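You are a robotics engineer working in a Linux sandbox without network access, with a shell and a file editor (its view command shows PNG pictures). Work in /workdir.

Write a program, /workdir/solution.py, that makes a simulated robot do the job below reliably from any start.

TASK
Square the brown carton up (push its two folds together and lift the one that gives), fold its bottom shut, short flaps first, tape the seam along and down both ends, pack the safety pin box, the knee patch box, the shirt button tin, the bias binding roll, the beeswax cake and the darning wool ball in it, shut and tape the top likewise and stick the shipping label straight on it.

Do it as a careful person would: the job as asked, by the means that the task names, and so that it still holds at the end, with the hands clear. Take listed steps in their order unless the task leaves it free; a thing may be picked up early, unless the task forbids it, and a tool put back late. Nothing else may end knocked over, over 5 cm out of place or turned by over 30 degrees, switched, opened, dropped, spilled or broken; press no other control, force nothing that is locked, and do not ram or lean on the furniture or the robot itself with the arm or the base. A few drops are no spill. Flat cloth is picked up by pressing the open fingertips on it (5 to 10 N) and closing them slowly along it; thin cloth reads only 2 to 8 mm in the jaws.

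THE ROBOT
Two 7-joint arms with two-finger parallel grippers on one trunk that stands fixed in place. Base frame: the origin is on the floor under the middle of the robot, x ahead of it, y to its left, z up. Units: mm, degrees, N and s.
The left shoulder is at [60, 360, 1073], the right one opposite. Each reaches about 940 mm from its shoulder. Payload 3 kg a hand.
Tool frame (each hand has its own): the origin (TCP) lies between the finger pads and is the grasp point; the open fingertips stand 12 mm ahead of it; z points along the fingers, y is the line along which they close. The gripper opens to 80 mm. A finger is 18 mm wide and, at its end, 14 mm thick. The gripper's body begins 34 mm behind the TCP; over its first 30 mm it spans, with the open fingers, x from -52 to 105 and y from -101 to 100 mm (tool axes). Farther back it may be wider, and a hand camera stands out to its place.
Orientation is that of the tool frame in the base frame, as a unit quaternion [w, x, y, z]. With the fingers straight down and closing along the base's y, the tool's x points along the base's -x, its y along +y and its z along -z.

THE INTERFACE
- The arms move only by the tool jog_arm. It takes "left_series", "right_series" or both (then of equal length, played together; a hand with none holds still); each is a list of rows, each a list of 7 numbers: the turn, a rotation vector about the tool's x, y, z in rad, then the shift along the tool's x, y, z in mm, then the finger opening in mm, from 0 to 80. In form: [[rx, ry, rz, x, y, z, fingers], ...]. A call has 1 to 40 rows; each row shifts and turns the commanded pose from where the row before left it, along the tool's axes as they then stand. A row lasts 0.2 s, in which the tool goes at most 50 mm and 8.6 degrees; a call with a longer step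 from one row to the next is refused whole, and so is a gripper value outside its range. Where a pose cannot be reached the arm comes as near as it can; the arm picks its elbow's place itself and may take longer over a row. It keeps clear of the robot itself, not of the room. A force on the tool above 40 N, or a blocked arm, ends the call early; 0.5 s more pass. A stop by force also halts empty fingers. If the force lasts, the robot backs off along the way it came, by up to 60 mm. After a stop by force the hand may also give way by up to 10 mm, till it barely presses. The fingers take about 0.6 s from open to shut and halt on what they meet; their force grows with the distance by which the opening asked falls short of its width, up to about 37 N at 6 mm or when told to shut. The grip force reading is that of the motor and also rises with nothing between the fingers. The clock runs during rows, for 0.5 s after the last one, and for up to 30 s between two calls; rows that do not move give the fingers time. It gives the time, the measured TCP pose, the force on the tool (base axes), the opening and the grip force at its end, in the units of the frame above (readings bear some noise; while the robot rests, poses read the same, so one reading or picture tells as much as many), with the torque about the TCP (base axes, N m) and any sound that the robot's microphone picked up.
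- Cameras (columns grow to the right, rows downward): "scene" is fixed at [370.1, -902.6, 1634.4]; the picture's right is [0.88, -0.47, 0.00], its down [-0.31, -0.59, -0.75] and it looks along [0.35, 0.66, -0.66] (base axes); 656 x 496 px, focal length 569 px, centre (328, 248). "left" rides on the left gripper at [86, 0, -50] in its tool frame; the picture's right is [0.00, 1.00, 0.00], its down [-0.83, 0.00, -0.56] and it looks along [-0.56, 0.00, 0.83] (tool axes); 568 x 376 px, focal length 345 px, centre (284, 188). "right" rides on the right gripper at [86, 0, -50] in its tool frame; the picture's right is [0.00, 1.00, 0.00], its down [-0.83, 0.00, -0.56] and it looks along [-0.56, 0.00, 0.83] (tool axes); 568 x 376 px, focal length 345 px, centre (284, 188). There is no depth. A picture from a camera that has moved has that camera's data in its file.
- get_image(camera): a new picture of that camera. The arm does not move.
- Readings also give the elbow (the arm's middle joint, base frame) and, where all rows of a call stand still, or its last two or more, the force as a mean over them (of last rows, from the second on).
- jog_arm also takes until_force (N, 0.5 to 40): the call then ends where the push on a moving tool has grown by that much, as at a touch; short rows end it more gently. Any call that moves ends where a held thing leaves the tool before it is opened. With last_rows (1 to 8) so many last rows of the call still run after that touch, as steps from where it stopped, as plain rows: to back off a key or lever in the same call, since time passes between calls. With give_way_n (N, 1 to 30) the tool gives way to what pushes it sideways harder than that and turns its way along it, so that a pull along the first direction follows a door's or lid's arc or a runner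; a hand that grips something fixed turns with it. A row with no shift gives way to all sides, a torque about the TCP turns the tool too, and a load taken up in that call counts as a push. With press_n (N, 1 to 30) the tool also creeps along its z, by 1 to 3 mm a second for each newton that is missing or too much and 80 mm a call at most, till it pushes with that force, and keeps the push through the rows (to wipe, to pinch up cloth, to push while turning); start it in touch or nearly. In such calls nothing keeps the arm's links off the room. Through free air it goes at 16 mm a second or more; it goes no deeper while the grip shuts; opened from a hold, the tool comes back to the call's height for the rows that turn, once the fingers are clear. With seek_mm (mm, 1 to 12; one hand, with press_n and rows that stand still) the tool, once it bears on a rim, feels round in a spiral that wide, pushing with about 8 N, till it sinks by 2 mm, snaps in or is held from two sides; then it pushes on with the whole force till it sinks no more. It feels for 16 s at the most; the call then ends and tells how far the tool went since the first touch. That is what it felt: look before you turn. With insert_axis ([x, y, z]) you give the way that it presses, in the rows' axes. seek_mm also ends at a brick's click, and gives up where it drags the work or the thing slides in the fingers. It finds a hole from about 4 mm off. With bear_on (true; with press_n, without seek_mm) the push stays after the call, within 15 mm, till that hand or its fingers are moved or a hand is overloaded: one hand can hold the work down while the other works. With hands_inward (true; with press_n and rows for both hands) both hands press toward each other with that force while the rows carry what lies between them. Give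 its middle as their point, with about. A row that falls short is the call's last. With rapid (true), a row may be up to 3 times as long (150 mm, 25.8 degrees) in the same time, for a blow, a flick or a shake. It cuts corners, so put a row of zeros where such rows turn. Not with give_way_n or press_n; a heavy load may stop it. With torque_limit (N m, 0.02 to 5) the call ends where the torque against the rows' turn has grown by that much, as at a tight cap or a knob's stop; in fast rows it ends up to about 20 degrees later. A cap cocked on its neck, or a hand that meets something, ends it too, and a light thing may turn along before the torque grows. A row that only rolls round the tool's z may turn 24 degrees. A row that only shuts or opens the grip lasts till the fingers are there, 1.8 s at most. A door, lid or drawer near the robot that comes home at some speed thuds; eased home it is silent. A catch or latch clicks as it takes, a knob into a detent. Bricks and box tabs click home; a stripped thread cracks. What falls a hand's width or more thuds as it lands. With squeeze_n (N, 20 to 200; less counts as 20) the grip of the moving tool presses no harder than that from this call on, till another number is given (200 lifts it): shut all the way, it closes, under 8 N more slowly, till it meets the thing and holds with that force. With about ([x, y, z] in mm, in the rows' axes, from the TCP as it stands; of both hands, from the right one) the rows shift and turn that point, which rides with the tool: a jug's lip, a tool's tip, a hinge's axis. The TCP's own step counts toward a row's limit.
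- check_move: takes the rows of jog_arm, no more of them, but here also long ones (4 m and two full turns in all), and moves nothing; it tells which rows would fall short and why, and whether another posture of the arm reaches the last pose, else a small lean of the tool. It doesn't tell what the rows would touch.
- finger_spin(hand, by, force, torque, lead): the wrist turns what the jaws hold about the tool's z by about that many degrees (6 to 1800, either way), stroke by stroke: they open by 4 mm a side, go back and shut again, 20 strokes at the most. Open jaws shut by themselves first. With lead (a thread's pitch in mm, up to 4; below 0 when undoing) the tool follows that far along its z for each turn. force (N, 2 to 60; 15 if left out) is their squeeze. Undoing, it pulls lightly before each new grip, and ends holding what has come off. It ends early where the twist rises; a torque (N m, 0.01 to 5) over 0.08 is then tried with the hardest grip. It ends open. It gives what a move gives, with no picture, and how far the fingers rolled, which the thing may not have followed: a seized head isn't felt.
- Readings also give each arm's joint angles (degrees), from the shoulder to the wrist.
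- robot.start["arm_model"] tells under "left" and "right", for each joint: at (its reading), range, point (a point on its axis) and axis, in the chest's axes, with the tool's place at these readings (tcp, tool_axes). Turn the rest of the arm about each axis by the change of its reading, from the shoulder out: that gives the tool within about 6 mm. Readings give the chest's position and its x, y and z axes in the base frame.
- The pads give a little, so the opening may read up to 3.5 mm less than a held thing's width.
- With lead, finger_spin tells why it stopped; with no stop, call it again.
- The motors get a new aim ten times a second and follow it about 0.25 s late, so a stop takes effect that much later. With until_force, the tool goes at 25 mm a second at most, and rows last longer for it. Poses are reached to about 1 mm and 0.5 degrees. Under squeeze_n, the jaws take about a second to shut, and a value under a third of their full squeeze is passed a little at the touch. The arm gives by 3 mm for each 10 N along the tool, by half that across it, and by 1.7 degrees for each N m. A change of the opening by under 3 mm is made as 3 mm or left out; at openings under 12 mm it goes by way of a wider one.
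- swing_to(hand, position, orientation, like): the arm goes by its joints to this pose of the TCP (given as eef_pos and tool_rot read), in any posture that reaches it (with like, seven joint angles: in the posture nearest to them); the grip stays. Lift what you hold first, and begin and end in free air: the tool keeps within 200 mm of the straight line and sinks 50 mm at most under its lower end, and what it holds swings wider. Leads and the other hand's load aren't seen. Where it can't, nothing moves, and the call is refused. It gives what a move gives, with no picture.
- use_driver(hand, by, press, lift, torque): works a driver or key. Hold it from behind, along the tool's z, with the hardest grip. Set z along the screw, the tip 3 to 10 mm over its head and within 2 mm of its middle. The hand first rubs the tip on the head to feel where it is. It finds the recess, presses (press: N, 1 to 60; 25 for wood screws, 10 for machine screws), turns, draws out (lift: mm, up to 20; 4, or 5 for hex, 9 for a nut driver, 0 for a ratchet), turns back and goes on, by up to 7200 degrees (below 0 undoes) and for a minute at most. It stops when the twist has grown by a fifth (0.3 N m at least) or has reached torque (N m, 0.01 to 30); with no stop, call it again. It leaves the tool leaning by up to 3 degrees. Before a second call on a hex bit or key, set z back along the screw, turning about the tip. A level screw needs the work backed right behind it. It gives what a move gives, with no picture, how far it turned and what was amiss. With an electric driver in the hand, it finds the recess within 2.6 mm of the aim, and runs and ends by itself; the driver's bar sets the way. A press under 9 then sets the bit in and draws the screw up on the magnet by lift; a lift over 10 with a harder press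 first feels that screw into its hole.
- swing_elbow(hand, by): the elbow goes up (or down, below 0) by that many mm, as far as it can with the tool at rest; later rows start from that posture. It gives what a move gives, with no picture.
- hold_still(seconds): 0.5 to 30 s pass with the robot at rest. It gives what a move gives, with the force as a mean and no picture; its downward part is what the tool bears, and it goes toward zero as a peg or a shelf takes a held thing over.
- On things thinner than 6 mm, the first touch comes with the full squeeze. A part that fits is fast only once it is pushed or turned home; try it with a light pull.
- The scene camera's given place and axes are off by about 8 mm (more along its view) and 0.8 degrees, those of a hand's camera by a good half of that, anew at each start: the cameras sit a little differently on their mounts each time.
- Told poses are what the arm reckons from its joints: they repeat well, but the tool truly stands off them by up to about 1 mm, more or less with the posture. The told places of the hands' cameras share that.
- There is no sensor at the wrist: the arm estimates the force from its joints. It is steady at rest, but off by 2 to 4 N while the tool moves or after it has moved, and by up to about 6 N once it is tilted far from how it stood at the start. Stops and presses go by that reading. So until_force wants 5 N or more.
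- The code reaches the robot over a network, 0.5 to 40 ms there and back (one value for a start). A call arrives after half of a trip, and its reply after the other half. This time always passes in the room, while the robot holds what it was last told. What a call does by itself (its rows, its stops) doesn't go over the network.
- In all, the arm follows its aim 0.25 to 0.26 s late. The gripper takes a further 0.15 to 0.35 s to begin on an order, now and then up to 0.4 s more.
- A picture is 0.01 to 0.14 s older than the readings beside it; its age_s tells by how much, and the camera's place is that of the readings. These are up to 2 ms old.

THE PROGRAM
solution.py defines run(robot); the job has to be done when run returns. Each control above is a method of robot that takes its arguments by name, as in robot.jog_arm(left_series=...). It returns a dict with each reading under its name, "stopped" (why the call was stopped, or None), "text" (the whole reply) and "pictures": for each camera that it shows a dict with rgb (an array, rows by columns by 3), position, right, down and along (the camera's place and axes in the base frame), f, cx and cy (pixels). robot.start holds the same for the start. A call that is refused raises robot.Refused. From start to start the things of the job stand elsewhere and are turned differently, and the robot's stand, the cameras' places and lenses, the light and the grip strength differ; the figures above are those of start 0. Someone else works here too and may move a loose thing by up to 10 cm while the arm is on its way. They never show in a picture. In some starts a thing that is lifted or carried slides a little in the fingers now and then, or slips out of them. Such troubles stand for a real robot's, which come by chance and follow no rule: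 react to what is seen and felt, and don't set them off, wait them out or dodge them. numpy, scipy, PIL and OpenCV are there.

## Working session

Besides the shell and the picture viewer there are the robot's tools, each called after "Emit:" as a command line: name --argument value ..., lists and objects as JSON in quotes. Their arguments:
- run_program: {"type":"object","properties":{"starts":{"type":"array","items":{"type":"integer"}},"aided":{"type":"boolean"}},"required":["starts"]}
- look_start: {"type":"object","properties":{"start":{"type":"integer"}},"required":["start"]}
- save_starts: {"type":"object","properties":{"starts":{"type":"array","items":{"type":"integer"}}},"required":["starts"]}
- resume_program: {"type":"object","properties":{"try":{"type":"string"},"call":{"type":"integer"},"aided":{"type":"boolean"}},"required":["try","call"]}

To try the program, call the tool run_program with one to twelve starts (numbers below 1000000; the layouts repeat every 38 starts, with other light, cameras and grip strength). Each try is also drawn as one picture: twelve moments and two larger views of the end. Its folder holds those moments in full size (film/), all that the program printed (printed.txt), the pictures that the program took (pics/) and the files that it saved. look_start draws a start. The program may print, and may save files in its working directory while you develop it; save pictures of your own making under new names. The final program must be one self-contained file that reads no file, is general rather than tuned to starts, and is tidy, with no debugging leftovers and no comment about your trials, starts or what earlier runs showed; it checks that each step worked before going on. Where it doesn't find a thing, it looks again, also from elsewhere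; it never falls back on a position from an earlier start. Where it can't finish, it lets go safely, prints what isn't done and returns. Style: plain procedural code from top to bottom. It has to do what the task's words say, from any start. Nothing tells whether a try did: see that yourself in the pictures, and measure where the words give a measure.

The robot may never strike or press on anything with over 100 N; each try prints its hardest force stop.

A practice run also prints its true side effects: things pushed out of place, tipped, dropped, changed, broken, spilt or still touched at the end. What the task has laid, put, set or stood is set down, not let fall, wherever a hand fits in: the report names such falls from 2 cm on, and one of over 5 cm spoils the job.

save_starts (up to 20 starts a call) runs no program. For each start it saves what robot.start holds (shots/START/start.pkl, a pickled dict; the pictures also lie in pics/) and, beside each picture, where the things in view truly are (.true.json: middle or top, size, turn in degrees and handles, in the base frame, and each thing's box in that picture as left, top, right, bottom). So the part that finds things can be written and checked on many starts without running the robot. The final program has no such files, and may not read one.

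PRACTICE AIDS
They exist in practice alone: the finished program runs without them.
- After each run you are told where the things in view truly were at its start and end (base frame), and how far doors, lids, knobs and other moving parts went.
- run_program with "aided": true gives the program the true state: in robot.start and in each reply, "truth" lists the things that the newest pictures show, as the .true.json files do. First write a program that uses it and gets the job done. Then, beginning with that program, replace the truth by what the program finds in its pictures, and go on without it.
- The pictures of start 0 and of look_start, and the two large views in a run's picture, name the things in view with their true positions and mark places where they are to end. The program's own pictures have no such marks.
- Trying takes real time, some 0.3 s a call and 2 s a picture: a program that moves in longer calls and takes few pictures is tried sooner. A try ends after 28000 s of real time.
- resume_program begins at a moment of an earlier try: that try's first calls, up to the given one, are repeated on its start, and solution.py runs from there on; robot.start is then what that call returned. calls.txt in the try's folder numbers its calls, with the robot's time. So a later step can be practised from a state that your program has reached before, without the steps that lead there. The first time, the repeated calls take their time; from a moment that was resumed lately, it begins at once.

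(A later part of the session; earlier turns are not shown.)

View /tmp/m.png

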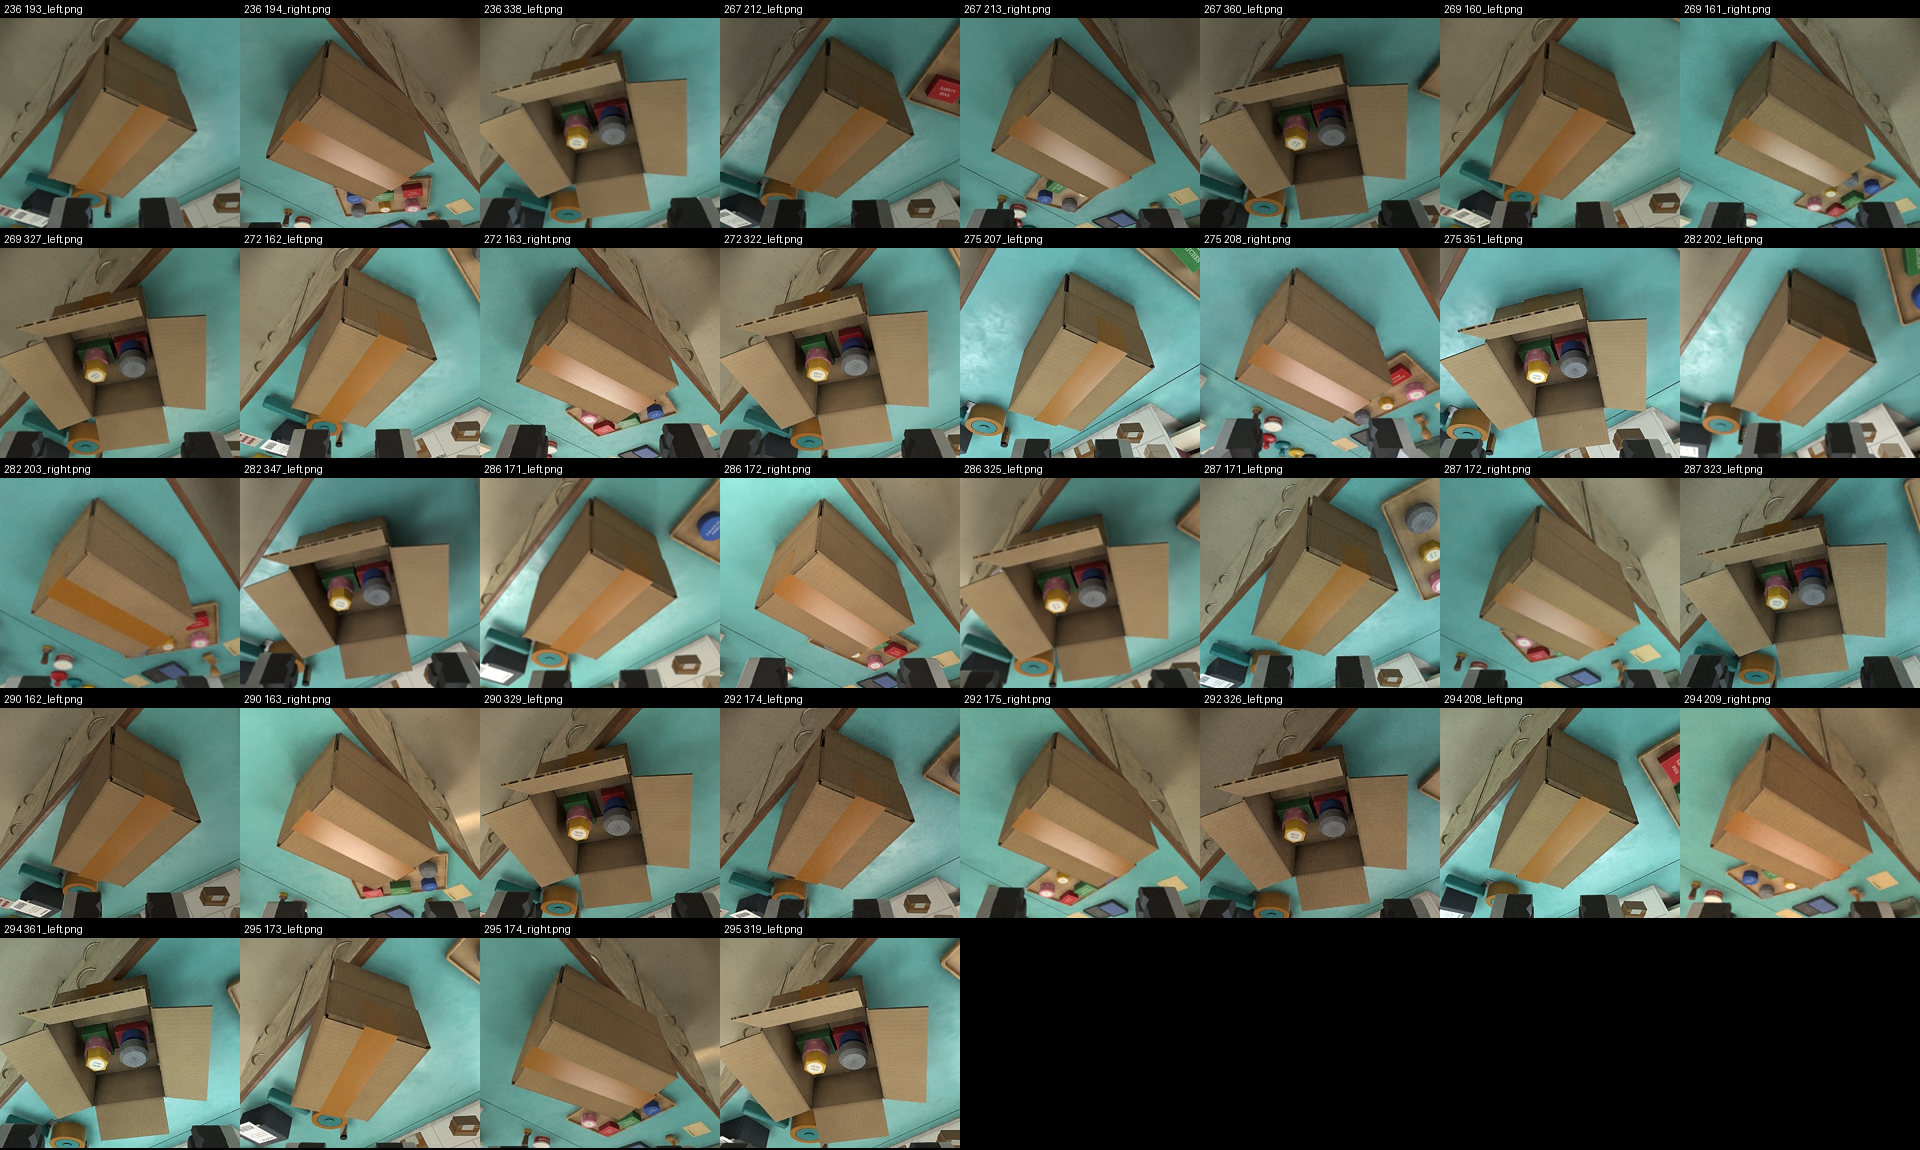

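View /workdir/runs/122_start269/film.png

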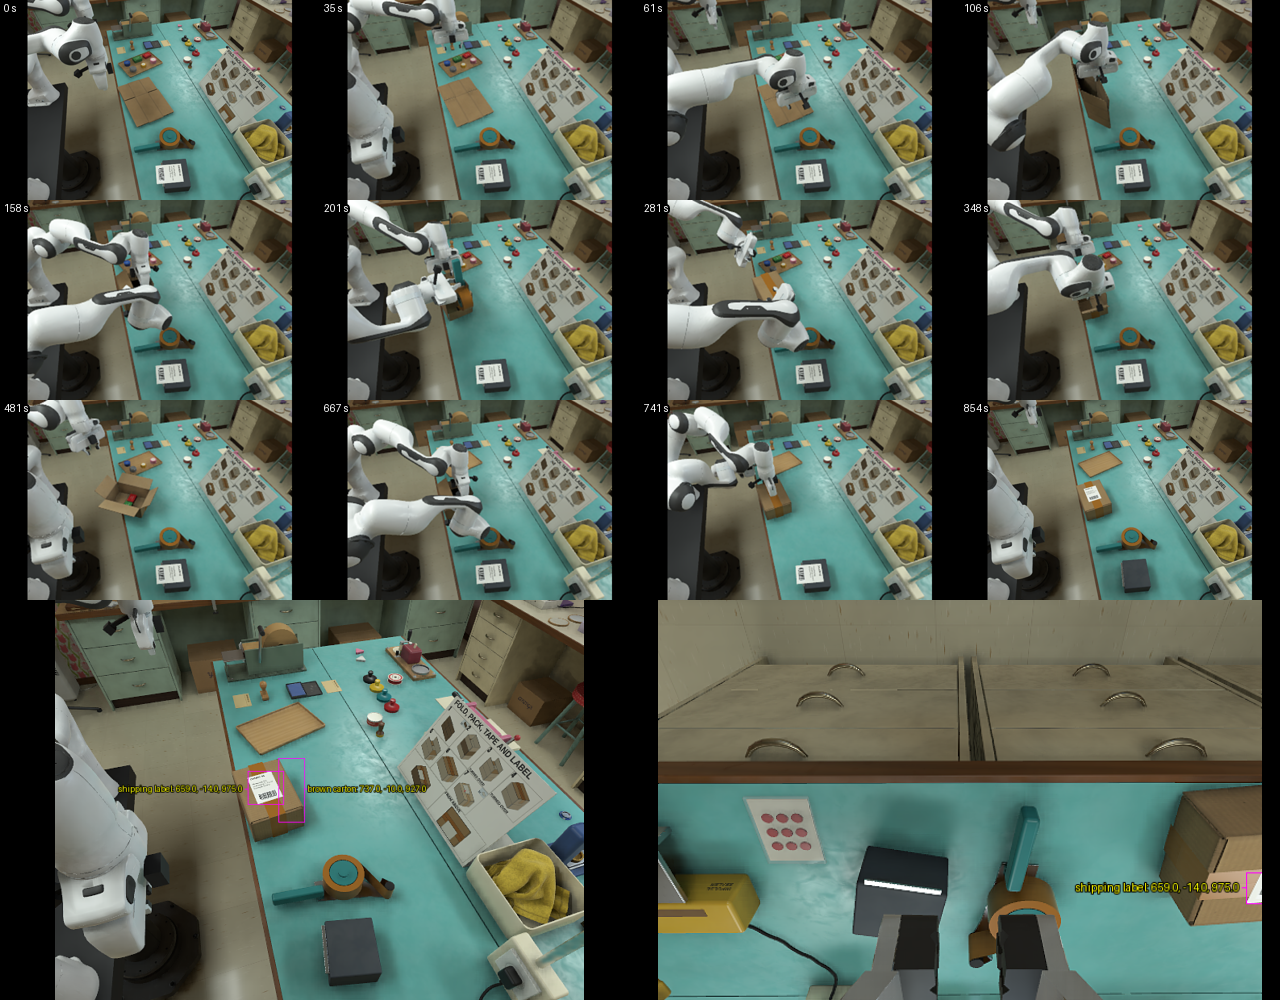

